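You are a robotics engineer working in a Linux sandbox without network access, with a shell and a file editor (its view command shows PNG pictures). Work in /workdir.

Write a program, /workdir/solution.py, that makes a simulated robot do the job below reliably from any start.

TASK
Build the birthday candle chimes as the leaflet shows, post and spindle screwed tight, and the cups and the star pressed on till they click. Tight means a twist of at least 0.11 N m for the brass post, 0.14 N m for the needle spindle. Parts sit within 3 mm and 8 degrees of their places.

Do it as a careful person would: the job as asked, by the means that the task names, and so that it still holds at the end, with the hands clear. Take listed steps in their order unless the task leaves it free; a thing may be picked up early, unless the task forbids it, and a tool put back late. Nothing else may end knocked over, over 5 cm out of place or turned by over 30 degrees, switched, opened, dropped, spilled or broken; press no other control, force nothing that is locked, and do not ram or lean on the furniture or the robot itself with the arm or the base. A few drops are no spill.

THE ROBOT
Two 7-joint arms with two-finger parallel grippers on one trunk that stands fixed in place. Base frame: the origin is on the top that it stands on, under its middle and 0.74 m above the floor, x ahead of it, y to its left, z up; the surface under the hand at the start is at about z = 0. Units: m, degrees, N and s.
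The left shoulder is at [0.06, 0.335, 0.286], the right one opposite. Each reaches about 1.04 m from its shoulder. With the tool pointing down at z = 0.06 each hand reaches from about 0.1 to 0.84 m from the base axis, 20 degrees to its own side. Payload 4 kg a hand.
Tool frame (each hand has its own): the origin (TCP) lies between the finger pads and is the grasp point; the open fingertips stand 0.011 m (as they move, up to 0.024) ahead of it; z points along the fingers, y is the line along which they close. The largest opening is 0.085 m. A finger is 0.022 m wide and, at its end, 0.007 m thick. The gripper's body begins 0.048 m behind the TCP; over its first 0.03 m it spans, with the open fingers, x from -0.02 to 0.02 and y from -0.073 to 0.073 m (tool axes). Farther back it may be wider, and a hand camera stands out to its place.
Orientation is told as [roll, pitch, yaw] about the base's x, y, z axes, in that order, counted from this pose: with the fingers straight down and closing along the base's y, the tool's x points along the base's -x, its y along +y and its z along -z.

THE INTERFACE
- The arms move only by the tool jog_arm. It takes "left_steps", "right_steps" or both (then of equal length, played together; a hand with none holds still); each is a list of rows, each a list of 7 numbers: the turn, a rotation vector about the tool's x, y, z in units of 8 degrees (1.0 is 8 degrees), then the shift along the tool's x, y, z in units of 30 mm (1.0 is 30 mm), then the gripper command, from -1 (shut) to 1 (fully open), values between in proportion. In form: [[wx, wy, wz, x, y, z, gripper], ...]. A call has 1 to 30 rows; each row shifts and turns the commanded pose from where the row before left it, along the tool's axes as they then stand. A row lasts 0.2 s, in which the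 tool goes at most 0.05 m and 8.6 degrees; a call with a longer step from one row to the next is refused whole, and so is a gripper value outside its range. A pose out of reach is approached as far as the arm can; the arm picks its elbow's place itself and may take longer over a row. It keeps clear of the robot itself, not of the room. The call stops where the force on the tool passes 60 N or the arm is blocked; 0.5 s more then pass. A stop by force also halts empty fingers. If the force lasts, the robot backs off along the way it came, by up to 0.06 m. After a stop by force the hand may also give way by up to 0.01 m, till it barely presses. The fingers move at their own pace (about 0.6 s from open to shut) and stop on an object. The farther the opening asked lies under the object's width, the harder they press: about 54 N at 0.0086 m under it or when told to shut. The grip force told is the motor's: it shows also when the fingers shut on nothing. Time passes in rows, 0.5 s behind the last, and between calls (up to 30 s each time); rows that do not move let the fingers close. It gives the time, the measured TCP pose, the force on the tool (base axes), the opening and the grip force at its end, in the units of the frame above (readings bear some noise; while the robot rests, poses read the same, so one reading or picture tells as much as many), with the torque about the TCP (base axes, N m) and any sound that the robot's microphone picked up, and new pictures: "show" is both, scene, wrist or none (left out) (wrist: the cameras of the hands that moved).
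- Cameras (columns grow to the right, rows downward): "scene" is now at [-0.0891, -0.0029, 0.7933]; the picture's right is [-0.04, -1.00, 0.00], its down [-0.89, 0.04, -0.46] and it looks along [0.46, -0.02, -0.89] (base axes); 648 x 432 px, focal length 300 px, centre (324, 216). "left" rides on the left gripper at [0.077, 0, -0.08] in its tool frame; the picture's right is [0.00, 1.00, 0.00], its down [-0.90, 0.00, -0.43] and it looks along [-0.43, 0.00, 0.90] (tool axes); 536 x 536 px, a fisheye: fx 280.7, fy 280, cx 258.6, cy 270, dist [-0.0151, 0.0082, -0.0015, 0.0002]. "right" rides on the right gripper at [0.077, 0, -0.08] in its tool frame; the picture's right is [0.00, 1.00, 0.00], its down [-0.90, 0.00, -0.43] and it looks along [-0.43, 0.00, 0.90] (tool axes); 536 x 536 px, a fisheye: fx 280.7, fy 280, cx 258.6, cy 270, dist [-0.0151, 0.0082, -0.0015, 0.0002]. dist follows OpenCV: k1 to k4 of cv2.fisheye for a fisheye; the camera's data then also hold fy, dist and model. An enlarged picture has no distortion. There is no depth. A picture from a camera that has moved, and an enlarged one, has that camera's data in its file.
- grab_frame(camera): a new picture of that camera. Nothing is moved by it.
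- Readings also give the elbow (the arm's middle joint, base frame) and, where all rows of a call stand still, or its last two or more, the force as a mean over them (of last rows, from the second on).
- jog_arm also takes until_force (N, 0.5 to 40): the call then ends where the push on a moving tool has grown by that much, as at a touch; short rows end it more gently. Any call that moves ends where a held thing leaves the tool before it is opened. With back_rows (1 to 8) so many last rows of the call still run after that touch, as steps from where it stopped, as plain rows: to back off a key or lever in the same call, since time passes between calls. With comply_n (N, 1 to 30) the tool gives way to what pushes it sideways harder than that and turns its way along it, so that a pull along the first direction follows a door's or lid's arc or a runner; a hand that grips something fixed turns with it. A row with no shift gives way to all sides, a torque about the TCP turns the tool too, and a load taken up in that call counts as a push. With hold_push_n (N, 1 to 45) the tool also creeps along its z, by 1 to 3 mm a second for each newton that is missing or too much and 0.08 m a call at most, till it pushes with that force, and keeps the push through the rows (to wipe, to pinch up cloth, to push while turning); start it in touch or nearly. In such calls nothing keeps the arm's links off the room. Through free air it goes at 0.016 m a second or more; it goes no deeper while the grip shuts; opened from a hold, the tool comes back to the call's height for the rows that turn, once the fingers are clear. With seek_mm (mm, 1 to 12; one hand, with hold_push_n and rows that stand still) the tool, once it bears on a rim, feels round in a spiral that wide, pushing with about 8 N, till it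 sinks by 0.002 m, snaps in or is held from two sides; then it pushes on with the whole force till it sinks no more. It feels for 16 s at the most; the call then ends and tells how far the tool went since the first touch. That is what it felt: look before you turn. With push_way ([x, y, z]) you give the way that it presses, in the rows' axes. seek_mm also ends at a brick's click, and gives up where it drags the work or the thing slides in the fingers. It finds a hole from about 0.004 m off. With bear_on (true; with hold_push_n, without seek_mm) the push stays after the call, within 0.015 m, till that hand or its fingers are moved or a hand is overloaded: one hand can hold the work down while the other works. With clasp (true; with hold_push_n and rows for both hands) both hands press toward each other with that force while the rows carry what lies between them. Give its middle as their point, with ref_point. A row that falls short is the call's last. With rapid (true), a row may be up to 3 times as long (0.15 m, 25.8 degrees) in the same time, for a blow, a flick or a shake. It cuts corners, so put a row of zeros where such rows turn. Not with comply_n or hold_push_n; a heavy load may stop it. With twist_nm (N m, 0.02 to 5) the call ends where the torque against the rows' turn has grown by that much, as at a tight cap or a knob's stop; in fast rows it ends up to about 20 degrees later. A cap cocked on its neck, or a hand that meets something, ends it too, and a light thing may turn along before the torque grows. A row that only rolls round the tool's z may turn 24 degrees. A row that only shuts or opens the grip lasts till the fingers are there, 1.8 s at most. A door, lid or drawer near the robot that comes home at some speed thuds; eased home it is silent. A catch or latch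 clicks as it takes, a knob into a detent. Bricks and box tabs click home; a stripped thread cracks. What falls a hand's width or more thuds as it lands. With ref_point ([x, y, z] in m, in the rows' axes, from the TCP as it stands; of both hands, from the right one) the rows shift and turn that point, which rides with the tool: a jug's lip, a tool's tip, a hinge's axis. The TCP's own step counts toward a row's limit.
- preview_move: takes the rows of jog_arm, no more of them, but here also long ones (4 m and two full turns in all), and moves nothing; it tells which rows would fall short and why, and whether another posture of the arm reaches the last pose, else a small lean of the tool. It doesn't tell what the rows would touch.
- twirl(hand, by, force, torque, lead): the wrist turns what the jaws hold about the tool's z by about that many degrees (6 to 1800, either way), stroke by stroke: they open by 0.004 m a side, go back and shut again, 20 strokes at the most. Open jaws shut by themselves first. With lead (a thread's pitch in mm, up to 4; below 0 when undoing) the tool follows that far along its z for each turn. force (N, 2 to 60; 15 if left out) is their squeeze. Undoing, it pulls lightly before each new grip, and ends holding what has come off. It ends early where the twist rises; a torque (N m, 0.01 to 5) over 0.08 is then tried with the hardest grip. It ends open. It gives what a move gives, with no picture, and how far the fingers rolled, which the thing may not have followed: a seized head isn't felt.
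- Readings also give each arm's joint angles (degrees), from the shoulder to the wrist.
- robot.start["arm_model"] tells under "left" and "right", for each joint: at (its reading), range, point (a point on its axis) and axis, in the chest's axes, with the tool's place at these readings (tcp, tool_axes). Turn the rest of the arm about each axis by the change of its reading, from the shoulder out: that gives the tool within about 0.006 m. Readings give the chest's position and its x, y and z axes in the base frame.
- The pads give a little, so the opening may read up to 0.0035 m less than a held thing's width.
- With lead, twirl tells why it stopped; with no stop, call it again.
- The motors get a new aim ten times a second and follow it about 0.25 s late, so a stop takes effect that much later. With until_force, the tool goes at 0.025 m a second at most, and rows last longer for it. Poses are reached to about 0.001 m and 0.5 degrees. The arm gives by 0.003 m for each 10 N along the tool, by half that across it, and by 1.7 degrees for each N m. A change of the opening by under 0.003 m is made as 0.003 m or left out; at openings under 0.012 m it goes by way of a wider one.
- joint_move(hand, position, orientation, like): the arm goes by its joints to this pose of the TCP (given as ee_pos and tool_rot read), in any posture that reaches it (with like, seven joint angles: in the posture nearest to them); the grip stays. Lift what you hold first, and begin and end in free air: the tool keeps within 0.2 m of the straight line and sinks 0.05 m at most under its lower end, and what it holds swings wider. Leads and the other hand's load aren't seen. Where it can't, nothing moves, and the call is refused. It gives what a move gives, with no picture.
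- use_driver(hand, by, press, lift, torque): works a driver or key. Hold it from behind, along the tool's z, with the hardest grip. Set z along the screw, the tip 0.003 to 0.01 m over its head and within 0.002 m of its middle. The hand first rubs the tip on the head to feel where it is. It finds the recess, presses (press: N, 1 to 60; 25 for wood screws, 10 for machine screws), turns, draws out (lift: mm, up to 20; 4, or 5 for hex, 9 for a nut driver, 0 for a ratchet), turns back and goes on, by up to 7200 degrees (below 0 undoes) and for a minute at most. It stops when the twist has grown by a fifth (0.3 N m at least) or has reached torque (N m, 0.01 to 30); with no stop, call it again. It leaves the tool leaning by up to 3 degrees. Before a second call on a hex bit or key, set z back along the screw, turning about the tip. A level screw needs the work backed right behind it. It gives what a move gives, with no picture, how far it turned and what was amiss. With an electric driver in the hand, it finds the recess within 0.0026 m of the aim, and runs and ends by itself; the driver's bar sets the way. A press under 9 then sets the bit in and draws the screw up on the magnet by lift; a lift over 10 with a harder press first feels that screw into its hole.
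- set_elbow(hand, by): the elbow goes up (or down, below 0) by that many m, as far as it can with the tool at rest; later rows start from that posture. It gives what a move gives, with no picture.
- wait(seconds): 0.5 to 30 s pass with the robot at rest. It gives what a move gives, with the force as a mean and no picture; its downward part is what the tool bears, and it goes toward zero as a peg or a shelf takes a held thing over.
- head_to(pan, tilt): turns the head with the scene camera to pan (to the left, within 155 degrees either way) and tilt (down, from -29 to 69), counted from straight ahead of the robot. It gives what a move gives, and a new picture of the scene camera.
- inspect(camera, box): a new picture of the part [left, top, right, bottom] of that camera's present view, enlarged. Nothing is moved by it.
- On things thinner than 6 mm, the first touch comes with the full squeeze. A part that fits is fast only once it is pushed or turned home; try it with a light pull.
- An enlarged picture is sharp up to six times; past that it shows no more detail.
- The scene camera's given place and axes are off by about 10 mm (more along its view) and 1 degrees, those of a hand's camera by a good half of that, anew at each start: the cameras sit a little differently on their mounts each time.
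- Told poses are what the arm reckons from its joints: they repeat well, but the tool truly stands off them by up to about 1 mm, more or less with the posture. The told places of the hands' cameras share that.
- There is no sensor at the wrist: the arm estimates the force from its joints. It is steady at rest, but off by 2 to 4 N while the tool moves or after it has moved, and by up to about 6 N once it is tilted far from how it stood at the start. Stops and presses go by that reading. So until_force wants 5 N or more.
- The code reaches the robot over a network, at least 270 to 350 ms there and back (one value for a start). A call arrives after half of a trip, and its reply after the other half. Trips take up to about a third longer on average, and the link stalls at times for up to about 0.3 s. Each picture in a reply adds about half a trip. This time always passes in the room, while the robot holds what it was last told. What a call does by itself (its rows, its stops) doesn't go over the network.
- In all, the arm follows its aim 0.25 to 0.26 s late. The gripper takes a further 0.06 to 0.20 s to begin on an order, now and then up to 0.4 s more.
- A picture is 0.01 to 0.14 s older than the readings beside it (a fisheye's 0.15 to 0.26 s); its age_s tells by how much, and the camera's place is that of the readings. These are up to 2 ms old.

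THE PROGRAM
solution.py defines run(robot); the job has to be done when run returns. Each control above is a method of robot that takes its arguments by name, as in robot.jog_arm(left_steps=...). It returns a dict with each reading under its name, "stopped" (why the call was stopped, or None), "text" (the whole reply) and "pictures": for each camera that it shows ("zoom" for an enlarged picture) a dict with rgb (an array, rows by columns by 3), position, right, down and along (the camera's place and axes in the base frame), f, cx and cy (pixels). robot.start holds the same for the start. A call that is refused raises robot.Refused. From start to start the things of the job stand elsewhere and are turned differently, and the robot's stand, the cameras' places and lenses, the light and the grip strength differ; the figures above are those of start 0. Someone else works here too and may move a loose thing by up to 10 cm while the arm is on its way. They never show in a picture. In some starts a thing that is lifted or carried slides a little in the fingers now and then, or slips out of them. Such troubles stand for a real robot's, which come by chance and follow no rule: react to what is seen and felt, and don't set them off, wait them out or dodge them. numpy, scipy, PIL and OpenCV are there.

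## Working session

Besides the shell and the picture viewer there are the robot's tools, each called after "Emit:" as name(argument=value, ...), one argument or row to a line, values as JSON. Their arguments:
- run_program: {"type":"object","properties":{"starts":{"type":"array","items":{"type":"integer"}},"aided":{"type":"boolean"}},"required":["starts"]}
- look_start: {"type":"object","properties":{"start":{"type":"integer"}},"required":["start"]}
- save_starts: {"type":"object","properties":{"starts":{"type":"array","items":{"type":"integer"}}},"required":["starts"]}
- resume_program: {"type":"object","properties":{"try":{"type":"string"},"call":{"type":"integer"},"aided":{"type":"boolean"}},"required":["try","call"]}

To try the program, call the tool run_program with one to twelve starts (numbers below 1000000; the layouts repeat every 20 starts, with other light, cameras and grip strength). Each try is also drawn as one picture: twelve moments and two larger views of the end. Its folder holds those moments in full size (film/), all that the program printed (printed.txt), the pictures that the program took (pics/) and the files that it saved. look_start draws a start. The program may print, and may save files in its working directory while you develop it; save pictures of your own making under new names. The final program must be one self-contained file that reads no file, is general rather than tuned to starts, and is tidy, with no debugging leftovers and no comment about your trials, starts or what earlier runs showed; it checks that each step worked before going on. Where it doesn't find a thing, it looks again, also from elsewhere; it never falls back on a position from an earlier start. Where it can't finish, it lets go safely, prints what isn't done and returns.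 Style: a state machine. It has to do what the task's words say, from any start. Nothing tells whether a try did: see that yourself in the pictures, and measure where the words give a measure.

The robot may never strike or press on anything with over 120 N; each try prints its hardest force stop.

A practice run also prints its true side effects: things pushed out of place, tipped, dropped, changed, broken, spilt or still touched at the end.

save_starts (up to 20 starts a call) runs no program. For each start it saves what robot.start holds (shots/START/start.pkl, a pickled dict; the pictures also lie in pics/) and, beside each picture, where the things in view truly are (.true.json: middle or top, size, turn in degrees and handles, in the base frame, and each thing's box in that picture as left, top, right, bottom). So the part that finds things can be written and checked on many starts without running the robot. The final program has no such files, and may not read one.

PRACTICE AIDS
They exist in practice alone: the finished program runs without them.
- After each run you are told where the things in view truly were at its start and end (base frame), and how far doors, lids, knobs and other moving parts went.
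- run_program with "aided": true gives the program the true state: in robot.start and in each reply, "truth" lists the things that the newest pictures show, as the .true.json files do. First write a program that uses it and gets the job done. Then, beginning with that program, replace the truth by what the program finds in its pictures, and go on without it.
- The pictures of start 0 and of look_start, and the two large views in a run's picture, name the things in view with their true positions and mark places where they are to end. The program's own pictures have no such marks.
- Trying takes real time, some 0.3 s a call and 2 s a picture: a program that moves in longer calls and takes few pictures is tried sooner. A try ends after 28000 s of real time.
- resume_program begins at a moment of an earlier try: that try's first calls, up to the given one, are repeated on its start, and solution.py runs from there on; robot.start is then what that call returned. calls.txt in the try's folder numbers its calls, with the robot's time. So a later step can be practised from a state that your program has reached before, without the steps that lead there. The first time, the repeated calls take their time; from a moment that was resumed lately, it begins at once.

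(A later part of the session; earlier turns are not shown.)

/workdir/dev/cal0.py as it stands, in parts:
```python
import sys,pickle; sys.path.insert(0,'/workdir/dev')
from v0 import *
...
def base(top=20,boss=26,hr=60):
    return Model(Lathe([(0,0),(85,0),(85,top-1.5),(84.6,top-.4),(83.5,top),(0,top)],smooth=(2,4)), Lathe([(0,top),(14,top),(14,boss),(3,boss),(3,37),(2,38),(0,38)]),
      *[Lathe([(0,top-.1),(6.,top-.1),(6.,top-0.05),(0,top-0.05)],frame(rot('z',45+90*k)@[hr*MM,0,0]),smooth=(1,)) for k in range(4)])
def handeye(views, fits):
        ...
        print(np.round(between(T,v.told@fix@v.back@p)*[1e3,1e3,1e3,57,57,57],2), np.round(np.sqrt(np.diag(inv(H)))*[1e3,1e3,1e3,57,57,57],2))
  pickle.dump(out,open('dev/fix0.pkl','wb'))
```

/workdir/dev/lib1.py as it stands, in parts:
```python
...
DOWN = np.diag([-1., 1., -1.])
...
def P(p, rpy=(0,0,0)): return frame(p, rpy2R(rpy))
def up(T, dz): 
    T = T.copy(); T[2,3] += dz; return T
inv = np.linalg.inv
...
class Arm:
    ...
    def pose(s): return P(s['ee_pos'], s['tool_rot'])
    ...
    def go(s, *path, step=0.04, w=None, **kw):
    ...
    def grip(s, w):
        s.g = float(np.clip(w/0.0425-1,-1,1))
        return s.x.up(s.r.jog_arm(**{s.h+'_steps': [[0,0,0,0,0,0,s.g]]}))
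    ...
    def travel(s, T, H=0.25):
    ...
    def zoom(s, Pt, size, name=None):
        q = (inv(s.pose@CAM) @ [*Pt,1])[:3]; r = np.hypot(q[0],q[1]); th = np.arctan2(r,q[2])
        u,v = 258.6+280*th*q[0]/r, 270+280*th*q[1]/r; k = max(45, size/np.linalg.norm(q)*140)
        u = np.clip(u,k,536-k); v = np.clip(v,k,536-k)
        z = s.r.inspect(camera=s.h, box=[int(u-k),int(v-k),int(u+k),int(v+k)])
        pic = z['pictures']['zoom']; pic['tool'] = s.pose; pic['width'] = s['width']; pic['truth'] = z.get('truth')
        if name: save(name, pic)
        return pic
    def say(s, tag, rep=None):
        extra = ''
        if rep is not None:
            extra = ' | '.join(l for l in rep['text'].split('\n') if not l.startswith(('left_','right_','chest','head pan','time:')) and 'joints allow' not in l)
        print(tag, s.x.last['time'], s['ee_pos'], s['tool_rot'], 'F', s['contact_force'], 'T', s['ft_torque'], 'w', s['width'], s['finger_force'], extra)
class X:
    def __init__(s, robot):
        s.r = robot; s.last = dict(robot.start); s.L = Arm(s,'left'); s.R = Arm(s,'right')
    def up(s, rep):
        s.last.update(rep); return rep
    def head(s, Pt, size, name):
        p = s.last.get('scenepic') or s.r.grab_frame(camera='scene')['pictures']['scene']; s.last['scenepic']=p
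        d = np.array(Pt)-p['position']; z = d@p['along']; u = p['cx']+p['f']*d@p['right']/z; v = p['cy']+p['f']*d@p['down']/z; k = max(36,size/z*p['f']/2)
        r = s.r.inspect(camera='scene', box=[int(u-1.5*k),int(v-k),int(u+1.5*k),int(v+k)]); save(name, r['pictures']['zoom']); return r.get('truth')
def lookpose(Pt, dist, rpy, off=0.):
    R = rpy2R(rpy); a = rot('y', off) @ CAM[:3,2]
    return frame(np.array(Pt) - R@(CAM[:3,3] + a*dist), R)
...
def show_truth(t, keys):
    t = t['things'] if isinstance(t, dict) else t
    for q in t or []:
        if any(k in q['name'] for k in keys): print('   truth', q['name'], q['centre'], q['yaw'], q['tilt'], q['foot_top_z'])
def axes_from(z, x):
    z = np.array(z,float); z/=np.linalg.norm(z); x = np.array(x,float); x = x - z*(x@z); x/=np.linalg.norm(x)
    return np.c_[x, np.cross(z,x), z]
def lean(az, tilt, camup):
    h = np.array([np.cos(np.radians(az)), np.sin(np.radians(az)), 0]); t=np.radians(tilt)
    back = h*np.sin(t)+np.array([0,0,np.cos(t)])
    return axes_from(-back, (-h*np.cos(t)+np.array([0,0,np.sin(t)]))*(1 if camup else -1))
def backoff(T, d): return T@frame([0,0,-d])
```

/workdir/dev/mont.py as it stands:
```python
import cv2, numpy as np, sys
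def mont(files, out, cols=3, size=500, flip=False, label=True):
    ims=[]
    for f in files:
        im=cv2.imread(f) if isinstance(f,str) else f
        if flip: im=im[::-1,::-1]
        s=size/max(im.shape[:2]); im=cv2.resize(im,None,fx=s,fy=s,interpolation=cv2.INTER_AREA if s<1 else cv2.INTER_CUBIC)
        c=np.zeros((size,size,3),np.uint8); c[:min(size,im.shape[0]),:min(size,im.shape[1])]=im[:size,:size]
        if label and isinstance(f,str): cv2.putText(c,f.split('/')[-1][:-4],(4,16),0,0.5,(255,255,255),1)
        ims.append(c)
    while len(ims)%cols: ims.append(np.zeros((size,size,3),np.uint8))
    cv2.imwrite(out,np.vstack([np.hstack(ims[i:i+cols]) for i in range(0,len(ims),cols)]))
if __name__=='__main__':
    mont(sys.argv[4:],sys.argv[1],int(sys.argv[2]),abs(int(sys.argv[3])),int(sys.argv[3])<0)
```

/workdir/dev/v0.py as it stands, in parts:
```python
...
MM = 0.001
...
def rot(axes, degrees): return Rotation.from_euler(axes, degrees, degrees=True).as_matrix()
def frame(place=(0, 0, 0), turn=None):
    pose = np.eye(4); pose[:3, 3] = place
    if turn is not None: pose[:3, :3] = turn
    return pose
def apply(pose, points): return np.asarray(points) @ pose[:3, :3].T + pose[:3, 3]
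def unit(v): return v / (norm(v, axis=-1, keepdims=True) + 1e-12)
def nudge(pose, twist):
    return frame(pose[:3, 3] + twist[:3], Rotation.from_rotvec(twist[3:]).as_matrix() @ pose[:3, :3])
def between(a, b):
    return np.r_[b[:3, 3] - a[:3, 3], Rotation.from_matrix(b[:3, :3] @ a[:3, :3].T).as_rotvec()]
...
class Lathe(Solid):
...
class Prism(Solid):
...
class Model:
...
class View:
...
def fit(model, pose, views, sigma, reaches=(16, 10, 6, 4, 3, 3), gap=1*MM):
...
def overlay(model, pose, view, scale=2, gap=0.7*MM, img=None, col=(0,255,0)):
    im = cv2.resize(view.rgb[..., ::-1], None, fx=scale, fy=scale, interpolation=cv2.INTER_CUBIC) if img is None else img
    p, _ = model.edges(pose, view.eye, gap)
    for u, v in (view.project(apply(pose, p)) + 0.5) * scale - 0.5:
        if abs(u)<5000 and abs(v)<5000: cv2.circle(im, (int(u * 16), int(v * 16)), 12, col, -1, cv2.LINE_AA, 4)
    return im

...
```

```bash
cd /workdir; cat > /tmp/t.py <<'E'
import sys,pickle; sys.path.insert(0,'/workdir/dev')
from v0 import *
from cal0 import base, handeye
M=Model(Lathe([(0,0),(11,0),(11,20),(2.5,20),(2.5,84),(0.5,88),(0,88)]))
for top in (20,21,22,23,24):
    B=base(top); T=frame([0.216,0.05,0],rot('z',171)); views=[];fits=[];sc=[]
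    for i in range(8):
        v=View(pickle.load(open(f'runs/007_start0/Rcal{i}.pkl','rb')))
        p,H,s=fit(B,T,[v],[.01]*3+[.02]*3,(40,30,20,12,8,6,4,3,3))
        views.append(v); fits.append((p,H)); sc.append(s)
    fix,T,x=handeye(views,fits); print(top,np.round(x*([1e3]*3+[57]*3+[1e3]*3+[1]),2),np.mean(sc))
    if top==22: print(repr(np.round(x[:6],6))); pickle.dump({'R':fix},open('dev/fix0.pkl','wb'))
    ax=unit(np.array([0.33,0.93,-0.12])); x=unit(np.cross(ax,Z)); T=frame([0.2197,-0.4616,0.012],np.c_[x,np.cross(ax,x),ax])
    V=[View(pickle.load(open(f'runs/011_start0/sp{i}.pkl','rb')),fix) for i in range(4)]
    T,H,s=fit(M,T,V,[.005]*3+[.1]*3,(24,16,10,6,4,3,3)); print('   ',T[:3,3],T[:3,2],s)
E
python3 /tmp/t.py; cat dev/shapefit.py | head -60
```

```text
sd [0.93 0.62 0.69 0.12 0.17 0.33 0.17 0.16 0.73 0.36]
20 [ 1.1000e-01  1.3100e+00 -7.2000e-01  6.9000e-01 -3.5000e-01  2.5000e-01
  2.1574e+02  4.9810e+01  2.1800e+00  1.7138e+02] 0.7663524410657487
    [ 0.21977744 -0.46138783  0.01504709] [ 0.3297464   0.93640686 -0.12003957] 0.5579817883837039
sd [0.94 0.6  0.7  0.12 0.17 0.33 0.17 0.16 0.74 0.36]
21 [ 1.2000e-01  2.3000e-01 -8.3000e-01  4.7000e-01 -3.5000e-01  2.7000e-01
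  2.1584e+02  4.9760e+01  1.5400e+00  1.7140e+02] 0.8204090282699767
    [ 0.21932118 -0.46259917  0.0142682 ] [ 0.33009809  0.93670342 -0.11671309] 0.6281040028386344
sd [0.95 0.61 0.7  0.12 0.17 0.33 0.17 0.16 0.74 0.37]
22 [ 1.2000e-01 -6.5000e-01 -7.6000e-01  3.0000e-01 -3.5000e-01  3.0000e-01
  2.1590e+02  4.9700e+01  8.6000e-01  1.7139e+02] 0.8248043906397724
array([ 0.000125, -0.000651, -0.000761,  0.005177, -0.006214,  0.005289])
    [ 0.21923947 -0.46273121  0.01361195] [ 0.33067173  0.93643167 -0.11726861] 0.637515487238746
sd [0.96 0.63 0.7  0.12 0.18 0.34 0.17 0.17 0.74 0.37]
23 [ 1.6000e-01 -1.4300e+00 -7.5000e-01  1.4000e-01 -3.6000e-01  3.3000e-01
  2.1594e+02  4.9670e+01  8.0000e-02  1.7137e+02] 0.8043862715409745
    [ 0.21915148 -0.46285582  0.01312497] [ 0.33131318  0.93601685 -0.11876037] 0.6048415311239724
sd [0.98 0.64 0.7  0.13 0.18 0.33 0.17 0.17 0.75 0.37]
24 [ 1.3000e-01 -2.0500e+00 -8.2000e-01  2.0000e-02 -3.6000e-01  3.1000e-01
  2.1596e+02  4.9660e+01 -8.0000e-01  1.7139e+02] 0.7399712598898958
    [ 0.219361   -0.46231108  0.01352087] [ 0.33027012  0.93455049 -0.13242745] 0.5909559150832521
from geo import *
def raw(model,pose,eye,gap):
    local=apply(inv(pose),eye)
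    return [np.vstack(a) for a in zip(*(s.edges(local,gap) for s in model.solids))]
def shapefit(build,par,T,views,sig,reaches,sp=1.5,gap=0.73*MM,own=0.0003):
    names=list(par); x=np.array([par[k] for k in names],float); x0=x.copy(); n=len(x); poses=[T.copy() for v in views]; nv=len(views)
    for reach in reaches:
        m=build(**dict(zip(names,x))); ms=[build(**dict(zip(names,x+1e-4*np.eye(n)[i]))) for i in range(n)]
        rows=[];offs=[];wts=[]
        for k,(v,p) in enumerate(zip(views,poses)):
            P,g,off,wt,_=measure(m,p,v,reach,gap,1.2 if reach<8 else 2)
            A=apply(p,raw(m,p,v.eye,gap)[0])
            from scipy.spatial import cKDTree
            idx=cKDTree(A).query(P)[1]
            J=np.zeros((len(P),n+6*nv))
            for i in range(n):
                B=apply(p,raw(ms[i],p,v.eye,gap)[0])
                if len(B)==len(A): J[:,i]=((B-A)[idx]*g).sum(1)/1e-4
            J[:,n+6*k:n+6*k+6]=np.c_[g,np.cross(P-p[:3,3],g)]
            rows.append(J);offs.append(off);wts.append(wt)
        J,off,wt=np.vstack(rows),np.concatenate(offs),np.concatenate(wts)
        Hp=np.zeros((n+6*nv,)*2); Hp[:n,:n]=np.eye(n)/sp**2
        C=np.kron(np.ones((nv,nv)),np.diag(np.square(sig)))+np.kron(np.eye(nv),np.diag(np.square([own]*3+[own*6]*3)))
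        Hp[n:,n:]=inv(C); e=np.r_[x-x0,np.concatenate([between(T,p) for p in poses])]; d=np.zeros(len(e))
        for _ in range(5):
            w=wt/(1+((off-J@d)/(0.25*reach))**2)/4; H=(J.T*w)@J+Hp; d=np.linalg.solve(H,(J.T*w)@off-Hp@e)
        x=x+d[:n]; poses=[nudge(p,d[n+6*k:n+6*k+6]) for k,p in enumerate(poses)]
    sd=np.sqrt(np.diag(inv(H)))
    print(' '.join(f'{k}={a:.2f}({b:.2f})' for k,a,b in zip(names,x,sd)), np.round(poses[0][:3,3]*1e3,1), np.round(poses[0][:3,2],3))
    return build(**dict(zip(names,x))),poses
def star(c,R,r,t,rs,h,h2,r2):
    a=np.radians(90+36*np.arange(10)); rr=np.where(np.arange(10)%2,r,R)
    return Model(Prism(np.c_[rr*np.cos(a),c+rr*np.sin(a)],-t,t,frame(turn=rot('x',90))),Lathe([(0,9),(2.6,9),(2.6,0),(rs,0),(rs,h),(r2,h2),(0,h2)],smooth=(4,5)))
def bracket(L,W,z0,z1,rb,hb,px,rc,hc,rp,hp,rh):
    return Model(Prism([(-L,-W),(L,-W),(L,W),(-L,W)],z0,z1),Lathe([(rh,0),(rb,0),(rb,hb),(rh,hb)]),
       *[Lathe([(0,z1),(rc,z1),(rc,hc),(rp,hc),(rp,hp-.5),(0,hp-.5)],frame([s*px*MM,0,0])) for s in (-1,1)])
def wheel(rh,h0,h1,rp,h2,zv,pitch,r0,w0,r1,w1,r2,rs,zb,rb,droop):
    out=[Lathe([(0,h0),(rh,h0),(rh,h1),(rp,h1),(rp,h2),(0,h2)])]
    for k in range(8):
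        out.append(Prism([(r0,-w0),(r1,-w1),(r2,0),(r1,w1),(r0,w0)],-.3,.3,frame([0,0,zv*MM],rot('xyz',[pitch,droop,45*k]))))
    for k in range(4):
        a=np.radians(np.linspace(-90,90,5))
        out.append(Lathe([(0,zb-rb),*[(rb*np.cos(b),zb+rb*np.sin(b)) for b in a[1:-1]],(0.4,zb+rb),(0.4,zv),(0,zv)],frame(rot('z',45+90*k)@[rs*MM,0,0]),smooth=(1,2,3,4,5)))
    return Model(*out)
def post(rf,hf,rs,h1,h2,rc): return Model(Lathe([(0,0),(rf,0),(rf,hf),(rs,hf),(rs,h1),(rc,h1),(rc,h2),(3,h2),(3,96),(2,97),(0,97)]))
def bell(r1,z1,r2,z2,r3,r4,z3): return Model(Lathe([(0,0),(18,0),(r1,z1),(r2,z2),(r3,z3),(r4,z3-1),(r4,5),(0,5)],smooth=(2,3)))
if __name__=='__main__':
    ims=[]; RE=(20,14,10,8,6,4,4,3,3,3)
    for b,par,T,vs,sig in [
      (star,dict(c=28,R=20,r=8.8,t=4,rs=7,h=16,h2=20,r2=4),frame([0.313,-0.151,0.0195],rot('z',92)@rot('x',97))@frame([0,0,-0.024]),[V(f'star{j}','R') for j in range(3)]+[V(f'star{j}z','R','005') for j in range(2)],[.003]*3+[.05]*3),
      (bracket,dict(L=52,W=7,z0=0,z1=5,rb=11,hb=8,px=44,rc=6.5,hc=8,rp=2.5,hp=34,rh=3.5),frame([0.256,-0.177,0.023],rot('z',-97)),[V(f'bracket{j}','R') for j in range(3)]+[V(f'bracket{j}z','R','005') for j in range(2)],[.002]*3+[.01]*3),
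      (wheel,dict(rh=8,h0=52,h1=86,rp=2.5,h2=94,zv=60,pitch=-30,r0=7,w0=2.5,r1=58,w1=16,r2=64,rs=62,zb=2.5,rb=2.5,droop=0),frame([0.416,-0.301,0.054],rot('y',7)@rot('z',-91))@frame([0,0,-0.047]),[V(f'wheel{j}','R') for j in range(3)]+[V(f'wheel{j}z','R','005') for j in range(2)],[.002]*3+[.02]*3),
      (post,dict(rf=11,hf=18,rs=6.5,h1=67,h2=80,rc=11),frame([0.346,-0.143,0.013]),[V(f'post{j}','R') for j in range(3)]+[V('post1z','R','005'),V('bell1z','R','005')],[.003]*3+[.003]*3),
      (bell,dict(r1=17.5,z1=8,r2=13.5,z2=16,r3=3.7,r4=2.7,z3=20),frame([0.464,-0.1347,0.0078],rot('xy',[-2.6,22.3])),[V(f'bell{j}','R') for j in range(3)]+[V('bell0z','R','005')],[.003]*3+[.05]*3)]:
        m,ps=shapefit(b,par,T,vs,sig,RE,3)
        ims+=[crop(m,q,v,8) for q,v in list(zip(ps,vs))[:3 if b is wheel else 1]]
    mont(ims,'/tmp/a.png',4,480,True)
```

```bash
cd /workdir; cat > dev/models1.py <<'E'
FIX=nudge(np.eye(4),np.array([0.000125, -0.000651, -0.000761,  0.005177, -0.006214,  0.005289]))
_a=np.radians(90+36*np.arange(10)); _r=np.where(np.arange(10)%2,9,20)
STAR=Model(Prism(np.c_[_r*np.cos(_a),27.8+_r*np.sin(_a)],-2.8,2.8,frame(turn=rot('x',90))),Lathe([(0,9),(2.6,9),(2.6,0),(7,0),(7,14),(4,20),(0,20)],smooth=(4,5)))
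BRACKET=Model(Prism([(-52,-7),(52,-7),(52,7),(-52,7)],0,4.4),Lathe([(3.4,0),(11,0),(11,8),(3.4,8)]),*[Lathe([(0,4.4),(6,4.4),(6,8),(2,8),(2,33.5),(0,33.5)],frame([s*44*MM,0,0])) for s in (-1,1)])
SPINDLE=Model(Lathe([(0,0),(11.2,0),(11.2,20),(2.5,20),(2.5,84),(0.5,88),(0,88)]))
BELL=Model(Lathe([(0,0),(18,0),(18,8),(14,16.5),(3.7,20),(2.4,19),(2.4,5),(0,5)],smooth=(2,3)))
_b=np.radians([-45,0,45])
WHEEL=Model(Lathe([(0,52),(8,52),(8,86.5),(2.5,86.5),(2.5,94),(0,94)]),*[Prism([(7,-2.1),(58.3,-17.2),(64.4,0),(58.3,17.2),(7,2.1)],-.3,.3,frame([0,0,0.0615],rot('xyz',[25,0,45*k]))) for k in range(8)],
   *[Lathe([(0,0),*[(2.5*np.cos(b),2.5+2.5*np.sin(b)) for b in _b],(0.4,5),(0.4,61),(0,61)],frame(rot('z',45+90*k)@[63*MM,0,0]),smooth=(1,2,3,4,5)) for k in range(4)])
def grasp(S,h,phi,alpha,depth,tip=0.023):
    return S@frame([0,0,h],rot('z',phi)@rot('y',alpha)@DOWN)@frame([0,0,depth-tip])
def looks(A,S,M,h,size,rpys,name,sig=(.004,.004,.003,.1,.1,.1),dist=0.2,starts=None,H=0.1):
    V=[]; c=apply(S,[0,0,h])
    for i,r in enumerate(rpys):
        A.travel(lookpose(c,dist,r,8),0.24 if i==0 else H); V.append(View(A.zoom(c,size,f'{name}{i}'),FIX))
    res=[fit(M,s,V,sig,(30,20,12,8,5,3,3)) for s in (starts or [S])]
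    T,_,s=max(res,key=lambda r:r[2]); print(name,'fit',np.round(T[:3,3],4),np.round(T[:3,2],3),round(s,2))
    cv2.imwrite(name+'_fit.png',np.hstack([overlay(M,T,v,1) for v in V])); return T
E
cat dev/lib1.py dev/v0.py dev/models1.py > solution.py; cat >> solution.py <<'E'
def run(robot):
    x = X(robot) if False else XX(robot); L,R = x.L,x.R
    for k,v in robot.wait(seconds=0.5).items(): x.last[k]=v
    R.aim=R.pose; L.aim=L.pose
    B=np.array([0.2197,0.0472,0]); tr=lambda *k: show_truth(x.head(np.array([0.3,-0.1,0.05]),0.6,'h'),k)
    R.grip(0.05); R.go(up(R.aim,0.11))
    BR=frame(B+[0,0,0.106],rot('z',-98))
    def place(rel,goal,lift,name,azs,w,below=0.003,mid=0.01):
        b=-(inv(rel))[:3,2]; 
        for az in azs:
            D=goal@frame(turn=rot('z',az))@inv(rel)
            if R.travel(up(D,lift+0.012),0.26) is not None: break
        R.go(up(D,lift),step=0.01); e=up(D,lift)[:3,3]-R.pose[:3,3]; R.say('over'); R.zoom(goal[:3,3]+[0,0,lift+mid],0.14,name+'_over')
        D=D.copy(); D[:2,3]+=e[:2]
        R.go(up(D,lift-0.002)); R.say('touch',R.go(up(D,-below),step=0.002,until_force=6)); R.zoom(goal[:3,3]+[0,0,mid],0.14,name+'_touch')
        return D
    # far bell
    S=frame([0.464,-0.1345,0.0075],axes_from([0.383,0.037,0.923],[1,0,0]))
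    S=looks(R,S,BELL,0.01,0.08,[[0,0,-20]],'bell')
    S=frame(S[:3,3],axes_from(S[:3,2],[0,0,-1]))
    G=grasp(S,0.004,0,-22,0.005); R.travel(backoff(G,0.04),0); R.go(G,step=0.01); R.say('grip',R.grip(0.033)); rel=inv(G)@S
    R.go(up(G,0.03),step=0.015); R.go(up(G,0.1)); R.zoom(apply(R.pose@rel,[0,0,0.01]),0.08,'bell_held')
    place(rel,BR@frame([0.044,0,0.008]),0.032,'bell',[180,0],0.05); tr('copper')
    R.grip(0.046); R.go(backoff(R.aim,0.04),step=0.02); R.go(up(R.aim,0.1)); tr('copper','base')
    # wheel
    S=frame([0.416,-0.301,0.053],rot('y',7)@rot('z',-91))@frame([0,0,-0.047])
    S=looks(R,S,WHEEL,0.06,0.17,[[0,0,0],[0,0,60]],'wheel',dist=0.24,H=0.1)
    G=grasp(S,0.079,90,0,0.008); R.grip(0.035); R.travel(backoff(G,0.04),0); R.go(G,step=0.01); R.say('grip',R.grip(0.0)); rel=inv(G)@S
    R.go(up(G,0.03),step=0.015); R.go(up(G,0.2)); R.zoom(apply(R.pose@rel,[0,0,0.06]),0.12,'wheel_held'); tr('wheel')
    goal=frame(B+[0,0,0.202-0.052-0.03],rot('z',-98))
    place(rel,goal,0.036,'wheel',[0,90,180,270],0.03,0.004,0.05); tr('wheel','base')
    R.grip(0.03); tr('wheel'); R.go(up(R.aim,0.05),step=0.02); tr('wheel','copper'); R.zoom(B+[0,0,0.19],0.17,'wheel_on')
    x.up(robot.wait(seconds=2)); tr('wheel')
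E
sed -i 's/^class X:/class XX:/; s/x = X(robot) if False else XX(robot)/x = XX(robot)/' solution.py; python3 -c "import solution"
```

```text
(no output)
```

Emit:
resume_program(
  try="013_start0",
  call=149,
  aided=true,
)

```text
start 0: the program ran to its end; ended at 740 s after 65 calls; force stops 0; side effects: none; picture: runs/016_start0/film.png
truly, at the start (base frame, m): blue chime base middle [0.216, 0.05, 0.019], turned 171.0 degrees; red chime candle middle [0.358, 0.387, 0.051], turned -88.0 degrees; red chime candle middle [0.361, 0.327, 0.051], turned -88.0 degrees; red chime candle middle [0.363, 0.267, 0.051], turned -88.0 degrees; red chime candle middle [0.365, 0.207, 0.051], turned -88.0 degrees; steel bell bracket middle [0.256, -0.177, 0.039], turned -97.0 degrees; copper bell middle [0.468, -0.134, 0.016], turned 99.0 degrees; copper bell middle [0.199, -0.207, 0.016], turned 64.0 degrees; brass vane wheel middle [0.416, -0.301, 0.053], turned -91.0 degrees; brass candle cup middle [0.197, 0.421, 0.017], turned 106.0 degrees; brass candle cup middle [0.348, 0.437, 0.015], turned -27.0 degrees; brass candle cup middle [0.182, 0.217, 0.017], turned 95.0 degrees; brass candle cup middle [0.441, 0.328, 0.017], turned -118.0 degrees; brass post middle [0.346, -0.143, 0.061], turned -97.0 degrees; needle spindle middle [0.234, -0.419, 0.008], turned 11.0 degrees; yellow star middle [0.313, -0.151, 0.018], turned 92.0 degrees
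truly, at the end (base frame, m): blue chime base middle [0.22, 0.047, 0.019], turned 172.0 degrees; red chime candle middle [0.358, 0.387, 0.051], turned -88.0 degrees; red chime candle middle [0.361, 0.327, 0.051], turned -88.0 degrees; red chime candle middle [0.363, 0.267, 0.051], turned -88.0 degrees; red chime candle middle [0.267, 0.083, 0.071], turned -50.0 degrees; steel bell bracket middle [0.22, 0.048, 0.123], turned -98.0 degrees; copper bell middle [0.214, 0.004, 0.124], turned 178.0 degrees; copper bell middle [0.199, -0.207, 0.016], turned 64.0 degrees; brass vane wheel middle [0.22, 0.047, 0.175], turned -99.0 degrees; brass candle cup middle [0.197, 0.421, 0.017], turned 106.0 degrees; brass candle cup middle [0.348, 0.437, 0.015], turned -27.0 degrees; brass candle cup middle [0.182, 0.217, 0.017], turned 95.0 degrees; brass candle cup middle [0.268, 0.083, 0.03], turned -172.0 degrees; brass post middle [0.22, 0.047, 0.075], turned -94.0 degrees; needle spindle middle [0.22, 0.047, 0.158], turned -44.0 degrees; yellow star middle [0.313, -0.151, 0.018], turned 92.0 degrees
bell fit [ 0.4632 -0.1344  0.0087] [0.384 0.017 0.923] 0.92
grip 647.8 [0.4654, -0.1333, 0.0302] [0.0, 0.7, 2.6] F [-1.7, 0.5, -1.0] T [-0.1, -0.21, 0.0] w 0.0356 15.2 
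  preview: right hand would fall short: row 2, 3 (row 2: joint 3, 7 at its end (1 is at the shoulder); short by 0.212 m and 62.0 degrees; another posture of the arm reaches the last pose)
over 671.1 [0.213, -0.0031, 0.166] [0.1, -21.8, 81.7] F [0.8, 3.7, 0.7] T [-0.53, 0.08, 0.1] w 0.0356 15.5 
touch 677.6 [0.2129, -0.0031, 0.1359] [0.2, -22.0, 81.8] F [0.5, 1.7, 0.5] T [-0.06, 0.05, 0.03] w 0.0356 15.9 stopped in row 17 (right hand): the force on the tool changed by as much as was asked; the commanded pose now lies on the row's line, as far along as the tool got
   truth copper bell [0.214, 0.004, 0.124] 178.0 1 [0.114, 0.135]
   truth copper bell [0.199, -0.207, 0.016] 64.0 21 [-0.002, 0.033]
   truth blue chime base [0.22, 0.047, 0.019] 172.0 0 [0.0, 0.038]
   truth copper bell [0.214, 0.004, 0.124] 178.0 0 [0.114, 0.134]
   truth copper bell [0.199, -0.207, 0.016] 64.0 21 [-0.002, 0.033]
wheel fit [ 0.4105 -0.3011  0.0058] [ 0.115 -0.004  0.993] 0.8
grip 702.5 [0.4211, -0.3001, 0.0995] [0.1, 6.4, -0.4] F [-0.2, 0.1, 1.3] T [0.02, -0.08, 0.02] w 0.016 54.1 
   truth brass vane wheel [0.416, -0.3, 0.253] -91.0 7 [0.198, 0.308]
  preview: right hand would fall short: row 2, 3 (row 2: the arm would meet the robot's body; short by 0.086 m and 2.0 degrees; another posture of the arm reaches the last pose)
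over 723.6 [0.2197, 0.0475, 0.2505] [0.1, 0.2, -8.2] F [-1.1, 2.2, 0.4] T [-0.34, -0.1, 0.0] w 0.016 53.6 
touch 729.8 [0.2194, 0.0475, 0.2218] [0.1, 0.2, -8.2] F [0.0, 1.9, -1.0] T [-0.33, 0.04, 0.01] w 0.016 52.8 stopped in row 17 (right hand): the force on the tool changed by as much as was asked; the commanded pose now lies on the row's line, as far along as the tool got
   truth blue chime base [0.22, 0.047, 0.019] 172.0 0 [0.0, 0.038]
   truth brass vane wheel [0.22, 0.047, 0.175] -99.0 1 [0.127, 0.223]
   truth brass vane wheel [0.22, 0.047, 0.175] -99.0 0 [0.128, 0.222]
   truth copper bell [0.214, 0.004, 0.124] 178.0 0 [0.114, 0.134]
   truth copper bell [0.199, -0.207, 0.016] 64.0 21 [-0.002, 0.033]
   truth brass vane wheel [0.22, 0.047, 0.175] -99.0 0 [0.128, 0.222]
   truth brass vane wheel [0.22, 0.047, 0.175] -99.0 0 [0.128, 0.222]
```

```bash
cd /workdir; r=runs/016_start0; head -c 1500 $r/printed.txt; python3 dev/mont.py /tmp/a.png 5 380 $r/bell_fit.png $r/bell_held.png $r/bell_over.png $r/bell_touch.png $r/wheel_fit.png $r/wheel_held.png $r/wheel_over.png $r/wheel_touch.png $r/wheel_on.png $r/h.png
```

```text
bell fit [ 0.4632 -0.1344  0.0087] [0.384 0.017 0.923] 0.92
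grip 647.8 [0.4654, -0.1333, 0.0302] [0.0, 0.7, 2.6] F [-1.7, 0.5, -1.0] T [-0.1, -0.21, 0.0] w 0.0356 15.2 
  preview: right hand would fall short: row 2, 3 (row 2: joint 3, 7 at its end (1 is at the shoulder); short by 0.212 m and 62.0 degrees; another posture of the arm reaches the last pose)
over 671.1 [0.213, -0.0031, 0.166] [0.1, -21.8, 81.7] F [0.8, 3.7, 0.7] T [-0.53, 0.08, 0.1] w 0.0356 15.5 
touch 677.6 [0.2129, -0.0031, 0.1359] [0.2, -22.0, 81.8] F [0.5, 1.7, 0.5] T [-0.06, 0.05, 0.03] w 0.0356 15.9 stopped in row 17 (right hand): the force on the tool changed by as much as was asked; the commanded pose now lies on the row's line, as far along as the tool got
   truth copper bell [0.214, 0.004, 0.124] 178.0 1 [0.114, 0.135]
   truth copper bell [0.199, -0.207, 0.016] 64.0 21 [-0.002, 0.033]
   truth blue chime base [0.22, 0.047, 0.019] 172.0 0 [0.0, 0.038]
   truth copper bell [0.214, 0.004, 0.124] 178.0 0 [0.114, 0.134]
   truth copper bell [0.199, -0.207, 0.016] 64.0 21 [-0.002, 0.033]
wheel fit [ 0.4105 -0.3011  0.0058] [ 0.115 -0.004  0.993] 0.8
grip 702.5 [0.4211, -0.3001, 0.0995] [0.1, 6.4, -0.4] F [-0.2, 0.1, 1.3] T [0.02, -0.08, 0.02] w 0.016 54.1 
   truth brass vane wheel [0.416, -0.3, 0.253] -91.0 7 [0.198, 0.308]
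  preview: right hand would fall short: row 2, 3 (row 2: the arm would meet the robot's body; short by 0.086 m and 2.0 degrees; another posture of the arm reaches the last pose)
over 7
```

View /tmp/a.png

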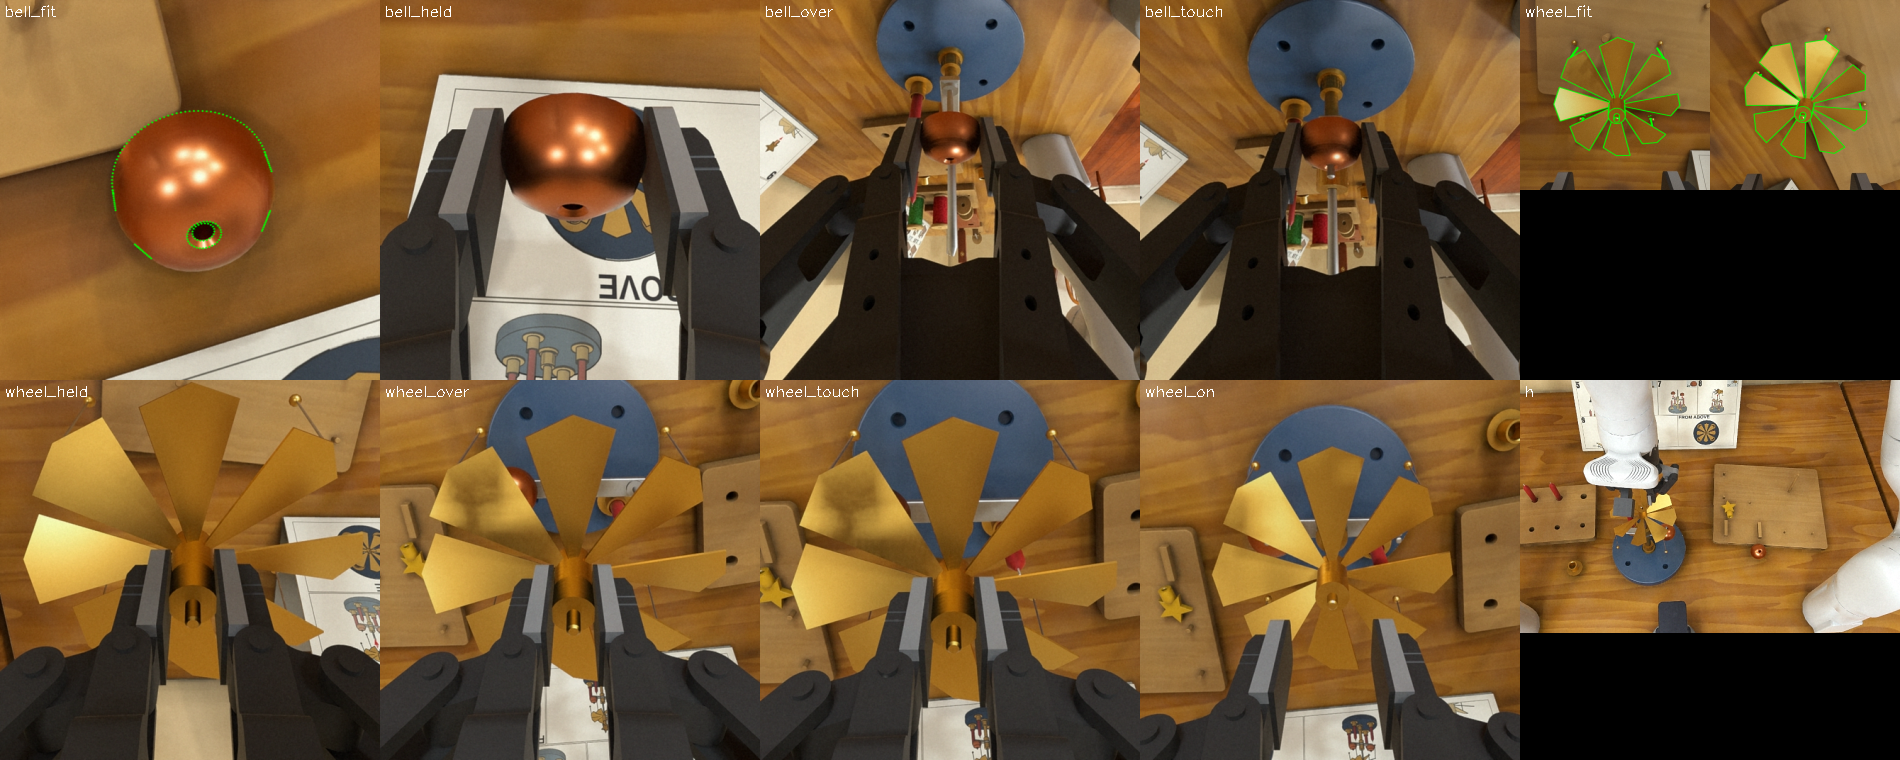

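```bash
cd /workdir; cat dev/lib1.py dev/v0.py dev/models1.py > solution.py; cat >> solution.py <<'E'
def run(robot):
    x = XX(robot); L,R = x.L,x.R
    for k,v in robot.wait(seconds=0.5).items(): x.last[k]=v
    R.aim=R.pose; L.aim=L.pose
    B=np.array([0.2197,0.0472,0]); tr=lambda *k: show_truth(x.head(np.array([0.3,-0.1,0.05]),0.6,'h'),k)
    R.grip(0.035); R.go(up(R.aim,0.11))
    def place(rel,goal,lift,name,azs,w,below=0.003,mid=0.01,size=0.07):
        for az in azs:
            D=goal@frame(turn=rot('z',az))@inv(rel)
            if R.travel(up(D,lift+0.012),0.28) is not None: break
        R.go(up(D,lift),step=0.01); e=up(D,lift)[:3,3]-R.pose[:3,3]; R.say('over'); R.zoom(goal[:3,3]+[0,0,lift+mid],size,name+'_over')
        D=D.copy(); D[:2,3]+=e[:2]
        R.go(up(D,lift-0.002)); R.say('touch',R.go(up(D,-below),step=0.002,until_force=6)); R.zoom(goal[:3,3]+[0,0,mid],size,name+'_touch')
        return D
    S=frame([0.4105,-0.3011,0.0058],axes_from([0.115,-0.004,0.993],rot('z',-91)@X))
    G=grasp(S,0.079,270,0,0.008); R.travel(backoff(G,0.04),0.24); R.go(G,step=0.01); R.say('grip',R.grip(0.0)); rel=inv(G)@S
    R.go(up(G,0.03),step=0.015)
    place(rel,frame(B+[0,0,0.128],rot('z',-98)),0.03,'wheel',[0,90,180,270],0.03,0.004,0.07)
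    R.grip(0.036); R.go(up(R.aim,0.05),step=0.025); tr('wheel')
    ax=unit(np.array([0.993,0.031,-0.118])); sx=unit(np.cross(Z,ax)); S=frame([0.289,-0.1516,0.0207],np.c_[sx,np.cross(ax,sx),ax])
    R.travel(P([0.3,-0.22,0.26],[0,0,180]),0.26); R.zoom([0.34,-0.24,0.01],0.36,'board0')
    S=looks(R,S,STAR,0.024,0.08,[[0,0,180]],'star',sig=(.004,.004,.0003,.02,.02,.1),dist=0.17)
    ax=S[:3,2]; az=np.degrees(np.arctan2(ax[1],ax[0])); Rm=lean(az,36,True)
    corner=apply(S,[0,0,0.0135]); corner[2]=0.012+0.002
    G=frame(corner-Rm@[-0.011,0,0.0238],Rm)
    R.travel(backoff(G,0.04),0); R.zoom(apply(S,[0,0,0.024]),0.08,'star_pre'); R.go(G,step=0.01); R.say('at'); R.say('grip',R.grip(0.019)); rel=inv(R.pose)@S; R.zoom(apply(S,[0,0,0.02]),0.07,'star_grip')
    R.go(up(G,0.03),step=0.015); R.go(up(G,0.12)); v=View(R.zoom(apply(R.pose@rel,[0,0,0.02]),0.07,'star_held'),FIX)
    T,_,s=fit(STAR,R.pose@rel,[v],(.001,.001,.001,.05,.05,.05),(12,8,5,3,3)); print('held',np.round(between(R.pose@rel,T)*[1e3,1e3,1e3,57,57,57],1),s); cv2.imwrite('star_heldfit.png',overlay(STAR,T,v,1)); tr('star')
    b=-inv(rel)[:3,2]; a0=np.degrees(np.arctan2(b[1],b[0]))
    place(rel,frame(B+[0,0,0.2145],rot('z',-8-a0)),0.012,'star',[0],0.03,0.002,0.01); tr('star','wheel')
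    R.grip(0.036); R.go(backoff(R.aim,0.05),step=0.02); tr('star','wheel'); R.zoom(B+[0,0,0.23],0.09,'star_free')
    R.go(up(R.aim,0.05)); G=P(B+[0,0,0.2145+0.022+0.024],[0,0,82]); R.grip(0.02)
    R.travel(up(G,0.04),0.3); R.zoom(B+[0,0,0.23],0.09,'star_top'); R.go(G,step=0.01); R.say('grip',R.grip(0.0))
    for f in [10,20,30,40]:
        R.say(f'push {f}',x.up(robot.jog_arm(right_steps=[[0,0,0,0,0,0,R.g]]*6,hold_push_n=f))); tr('star','wheel')
    R.aim=R.pose; R.zoom(B+[0,0,0.23],0.07,'star_pressed'); R.grip(0.02); R.go(up(R.aim,0.06)); tr('star','wheel','base'); R.zoom(B+[0,0,0.21],0.16,'star_done')
    R.travel(lookpose([0.33,-0.24,0.01],0.33,[-30,0,180],8),0.25); R.zoom([0.34,-0.24,0.01],0.34,'board1')
E
sed -i 's/^class X:/class XX:/' solution.py; python3 -c "import solution"
```

```text
(no output)
```

Emit:
resume_program(
  try="013_start0",
  call=149,
  aided=true,
)

```text
start 0: the program ran to its end; ended at 739 s after 77 calls; force stops 0; side effects: none; picture: runs/017_start0/film.png
truly, at the start (base frame, m): blue chime base middle [0.216, 0.05, 0.019], turned 171.0 degrees; red chime candle middle [0.358, 0.387, 0.051], turned -88.0 degrees; red chime candle middle [0.361, 0.327, 0.051], turned -88.0 degrees; red chime candle middle [0.363, 0.267, 0.051], turned -88.0 degrees; red chime candle middle [0.365, 0.207, 0.051], turned -88.0 degrees; steel bell bracket middle [0.256, -0.177, 0.039], turned -97.0 degrees; copper bell middle [0.468, -0.134, 0.016], turned 99.0 degrees; copper bell middle [0.199, -0.207, 0.016], turned 64.0 degrees; brass vane wheel middle [0.416, -0.301, 0.053], turned -91.0 degrees; brass candle cup middle [0.197, 0.421, 0.017], turned 106.0 degrees; brass candle cup middle [0.348, 0.437, 0.015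], turned -27.0 degrees; brass candle cup middle [0.182, 0.217, 0.017], turned 95.0 degrees; brass candle cup middle [0.441, 0.328, 0.017], turned -118.0 degrees; brass post middle [0.346, -0.143, 0.061], turned -97.0 degrees; needle spindle middle [0.234, -0.419, 0.008], turned 11.0 degrees; yellow star middle [0.313, -0.151, 0.018], turned 92.0 degrees
truly, at the end (base frame, m): blue chime base middle [0.22, 0.047, 0.019], turned 172.0 degrees; red chime candle middle [0.358, 0.387, 0.051], turned -88.0 degrees; red chime candle middle [0.361, 0.327, 0.051], turned -88.0 degrees; red chime candle middle [0.363, 0.267, 0.051], turned -88.0 degrees; red chime candle middle [0.267, 0.083, 0.071], turned -50.0 degrees; steel bell bracket middle [0.22, 0.048, 0.123], turned -98.0 degrees; copper bell middle [0.468, -0.134, 0.016], turned 98.0 degrees; copper bell middle [0.198, -0.207, 0.016], turned 64.0 degrees; brass vane wheel middle [0.22, 0.046, 0.175], turned -98.0 degrees; brass candle cup middle [0.197, 0.421, 0.017], turned 106.0 degrees; brass candle cup middle [0.348, 0.437, 0.015], turned -27.0 degrees; brass candle cup middle [0.182, 0.217, 0.017], turned 95.0 degrees; brass candle cup middle [0.268, 0.083, 0.03], turned -172.0 degrees; brass post middle [0.22, 0.047, 0.075], turned -94.0 degrees; needle spindle middle [0.22, 0.047, 0.158], turned -44.0 degrees; yellow star middle [0.221, 0.05, 0.238], turned -98.0 degrees
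's line, as far along as the tool got
   truth brass vane wheel [0.22, 0.047, 0.175] -98.0 0 [0.128, 0.222]
star fit [ 0.2894 -0.151   0.0208] [ 0.996  0.031 -0.089] 0.88
at 681.9 [0.3071, -0.1509, 0.0389] [0.3, 36.3, 1.8] F [-1.1, -1.2, -1.5] T [0.03, 0.06, -0.23] w 0.0356 0.1 
grip 683.2 [0.3072, -0.151, 0.0386] [0.3, 36.3, 1.8] F [-0.7, -1.0, -1.4] T [0.05, 0.14, -0.17] w 0.0236 19.4 
held [-0.4 -0.6 -0.8 -3.6  0.  -0.2] 0.5412450362480907
   truth yellow star [0.313, -0.151, 0.138] 92.0 97 [0.127, 0.149]
over 696.6 [0.2388, 0.0444, 0.2418] [0.6, -59.0, 171.1] F [0.0, -1.6, -1.2] T [0.23, 0.09, -0.29] w 0.0236 19.4 
touch 701.1 [0.2387, 0.0451, 0.2312] [0.6, -59.1, 171.1] F [-0.3, -1.9, 0.9] T [0.1, 0.09, -0.34] w 0.0236 19.5 stopped in row 7 (right hand): the force on the tool changed by as much as was asked; the commanded pose now lies on the row's line, as far along as the tool got
   truth brass vane wheel [0.22, 0.047, 0.175] -98.0 2 [0.126, 0.224]
   truth yellow star [0.219, 0.048, 0.239] -103.0 2 [0.215, 0.263]
   truth brass vane wheel [0.22, 0.047, 0.175] -98.0 0 [0.128, 0.223]
   truth yellow star [0.22, 0.048, 0.239] -103.0 0 [0.215, 0.263]
grip 717.7 [0.2195, 0.0473, 0.2607] [-0.3, 0.0, 82.1] F [-1.1, 2.8, 0.7] T [-0.39, -0.16, -0.08] w 0.006 53.1 
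push 10 720.0 [0.2198, 0.0471, 0.2595] [-0.1, -0.1, 82.2] F [-2.4, 0.8, 9.4] T [-0.55, -0.09, -0.1] w 0.006 52.5 heard: snap
   truth brass vane wheel [0.22, 0.048, 0.175] -98.0 0 [0.128, 0.222]
   truth yellow star [0.22, 0.048, 0.238] -98.0 0 [0.214, 0.262]
push 20 722.7 [0.2202, 0.0472, 0.2594] [0.0, -0.1, 82.2] F [-3.5, -1.3, 19.9] T [-0.57, -0.02, -0.03] w 0.006 53.0 
   truth brass vane wheel [0.22, 0.048, 0.175] -98.0 1 [0.127, 0.223]
   truth yellow star [0.22, 0.048, 0.238] -98.0 0 [0.214, 0.262]
push 30 725.6 [0.2202, 0.0477, 0.2589] [0.0, -0.4, 82.2] F [-3.3, -1.9, 29.8] T [-0.6, -0.01, -0.04] w 0.006 53.3 
   truth brass vane wheel [0.22, 0.047, 0.175] -98.0 1 [0.126, 0.224]
   truth yellow star [0.221, 0.049, 0.238] -98.0 1 [0.214, 0.262]
push 40 728.4 [0.2212, 0.0502, 0.258] [0.1, -1.1, 82.2] F [-5.0, -0.8, 40.6] T [-0.36, -0.03, -0.07] w 0.006 53.0 
   truth brass vane wheel [0.22, 0.046, 0.175] -98.0 5 [0.122, 0.227]
   truth yellow star [0.221, 0.051, 0.238] -98.0 5 [0.212, 0.263]
   truth blue chime base [0.22, 0.047, 0.019] 172.0 0 [0.0, 0.038]
   truth brass vane wheel [0.22, 0.046, 0.175] -98.0 4 [0.123, 0.227]
   truth yellow star [0.221, 0.05, 0.238] -98.0 4 [0.213, 0.263]
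```

```bash
cd /workdir; r=runs/017_start0; head -c 2200 $r/printed.txt; python3 dev/mont.py /tmp/a.png 5 380 $r/star_fit.png $r/star_grip.png $r/star_heldfit.png $r/star_over.png $r/star_touch.png $r/star_free.png $r/star_top.png $r/star_pressed.png $r/board0.png $r/board1.png
```

```text
grip 645.8 [0.4225, -0.3009, 0.0988] [-0.3, -6.7, 179.3] F [-0.1, 0.7, -0.4] T [-0.05, -0.01, 0.12] w 0.016 53.6 
over 654.0 [0.2204, 0.0475, 0.2519] [-0.1, 0.0, 172.3] F [-0.5, 1.6, -1.3] T [-0.15, -0.07, -0.02] w 0.016 53.4 
touch 660.1 [0.2196, 0.0474, 0.2216] [0.0, 0.0, 172.3] F [-0.3, 1.9, 0.1] T [-0.26, -0.03, 0.07] w 0.016 53.6 stopped in row 16 (right hand): the force on the tool changed by as much as was asked; the commanded pose now lies on the row's line, as far along as the tool got
   truth brass vane wheel [0.22, 0.047, 0.175] -98.0 0 [0.128, 0.222]
star fit [ 0.2894 -0.151   0.0208] [ 0.996  0.031 -0.089] 0.88
at 681.9 [0.3071, -0.1509, 0.0389] [0.3, 36.3, 1.8] F [-1.1, -1.2, -1.5] T [0.03, 0.06, -0.23] w 0.0356 0.1 
grip 683.2 [0.3072, -0.151, 0.0386] [0.3, 36.3, 1.8] F [-0.7, -1.0, -1.4] T [0.05, 0.14, -0.17] w 0.0236 19.4 
held [-0.4 -0.6 -0.8 -3.6  0.  -0.2] 0.5412450362480907
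   truth yellow star [0.313, -0.151, 0.138] 92.0 97 [0.127, 0.149]
over 696.6 [0.2388, 0.0444, 0.2418] [0.6, -59.0, 171.1] F [0.0, -1.6, -1.2] T [0.23, 0.09, -0.29] w 0.0236 19.4 
touch 701.1 [0.2387, 0.0451, 0.2312] [0.6, -59.1, 171.1] F [-0.3, -1.9, 0.9] T [0.1, 0.09, -0.34] w 0.0236 19.5 stopped in row 7 (right hand): the force on the tool changed by as much as was asked; the commanded pose now lies on the row's line, as far along as the tool got
   truth brass vane wheel [0.22, 0.047, 0.175] -98.0 2 [0.126, 0.224]
   truth yellow star [0.219, 0.048, 0.239] -103.0 2 [0.215, 0.263]
   truth brass vane wheel [0.22, 0.047, 0.175] -98.0 0 [0.128, 0.223]
   truth yellow star [0.22, 0.048, 0.239] -103.0 0 [0.215, 0.263]
grip 717.7 [0.2195, 0.0473, 0.2607] [-0.3, 0.0, 82.1] F [-1.1, 2.8, 0.7] T [-0.39, -0.16, -0.08] w 0.006 53.1 
push 10 720.0 [0.2198, 0.0471, 0.2595] [-0.1, -0.1, 82.2] F [-2.4, 0.8, 9.4] T [-0.55, -0.09, -0.1] w 0.006 52.5 heard: snap
   truth brass vane wheel [0.22, 0.048, 0.175] -98.0 0 [0.128, 0.222]
   truth yellow star [0.22, 0.048, 0.238] -98.0 0 [0.214, 0.262]
push 20 722.7 [0.2202, 0.0472, 0.2594] [0.0, -0.1, 82.2] F [-3.5, -1.3, 19.9] T [-0.57, -0.02, -0.03] w 0.006 53.0 
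   truth brass vane wheel [0.22, 0.048, 0.175] -98.0 1 [0.127, 0.223]
   trut
```

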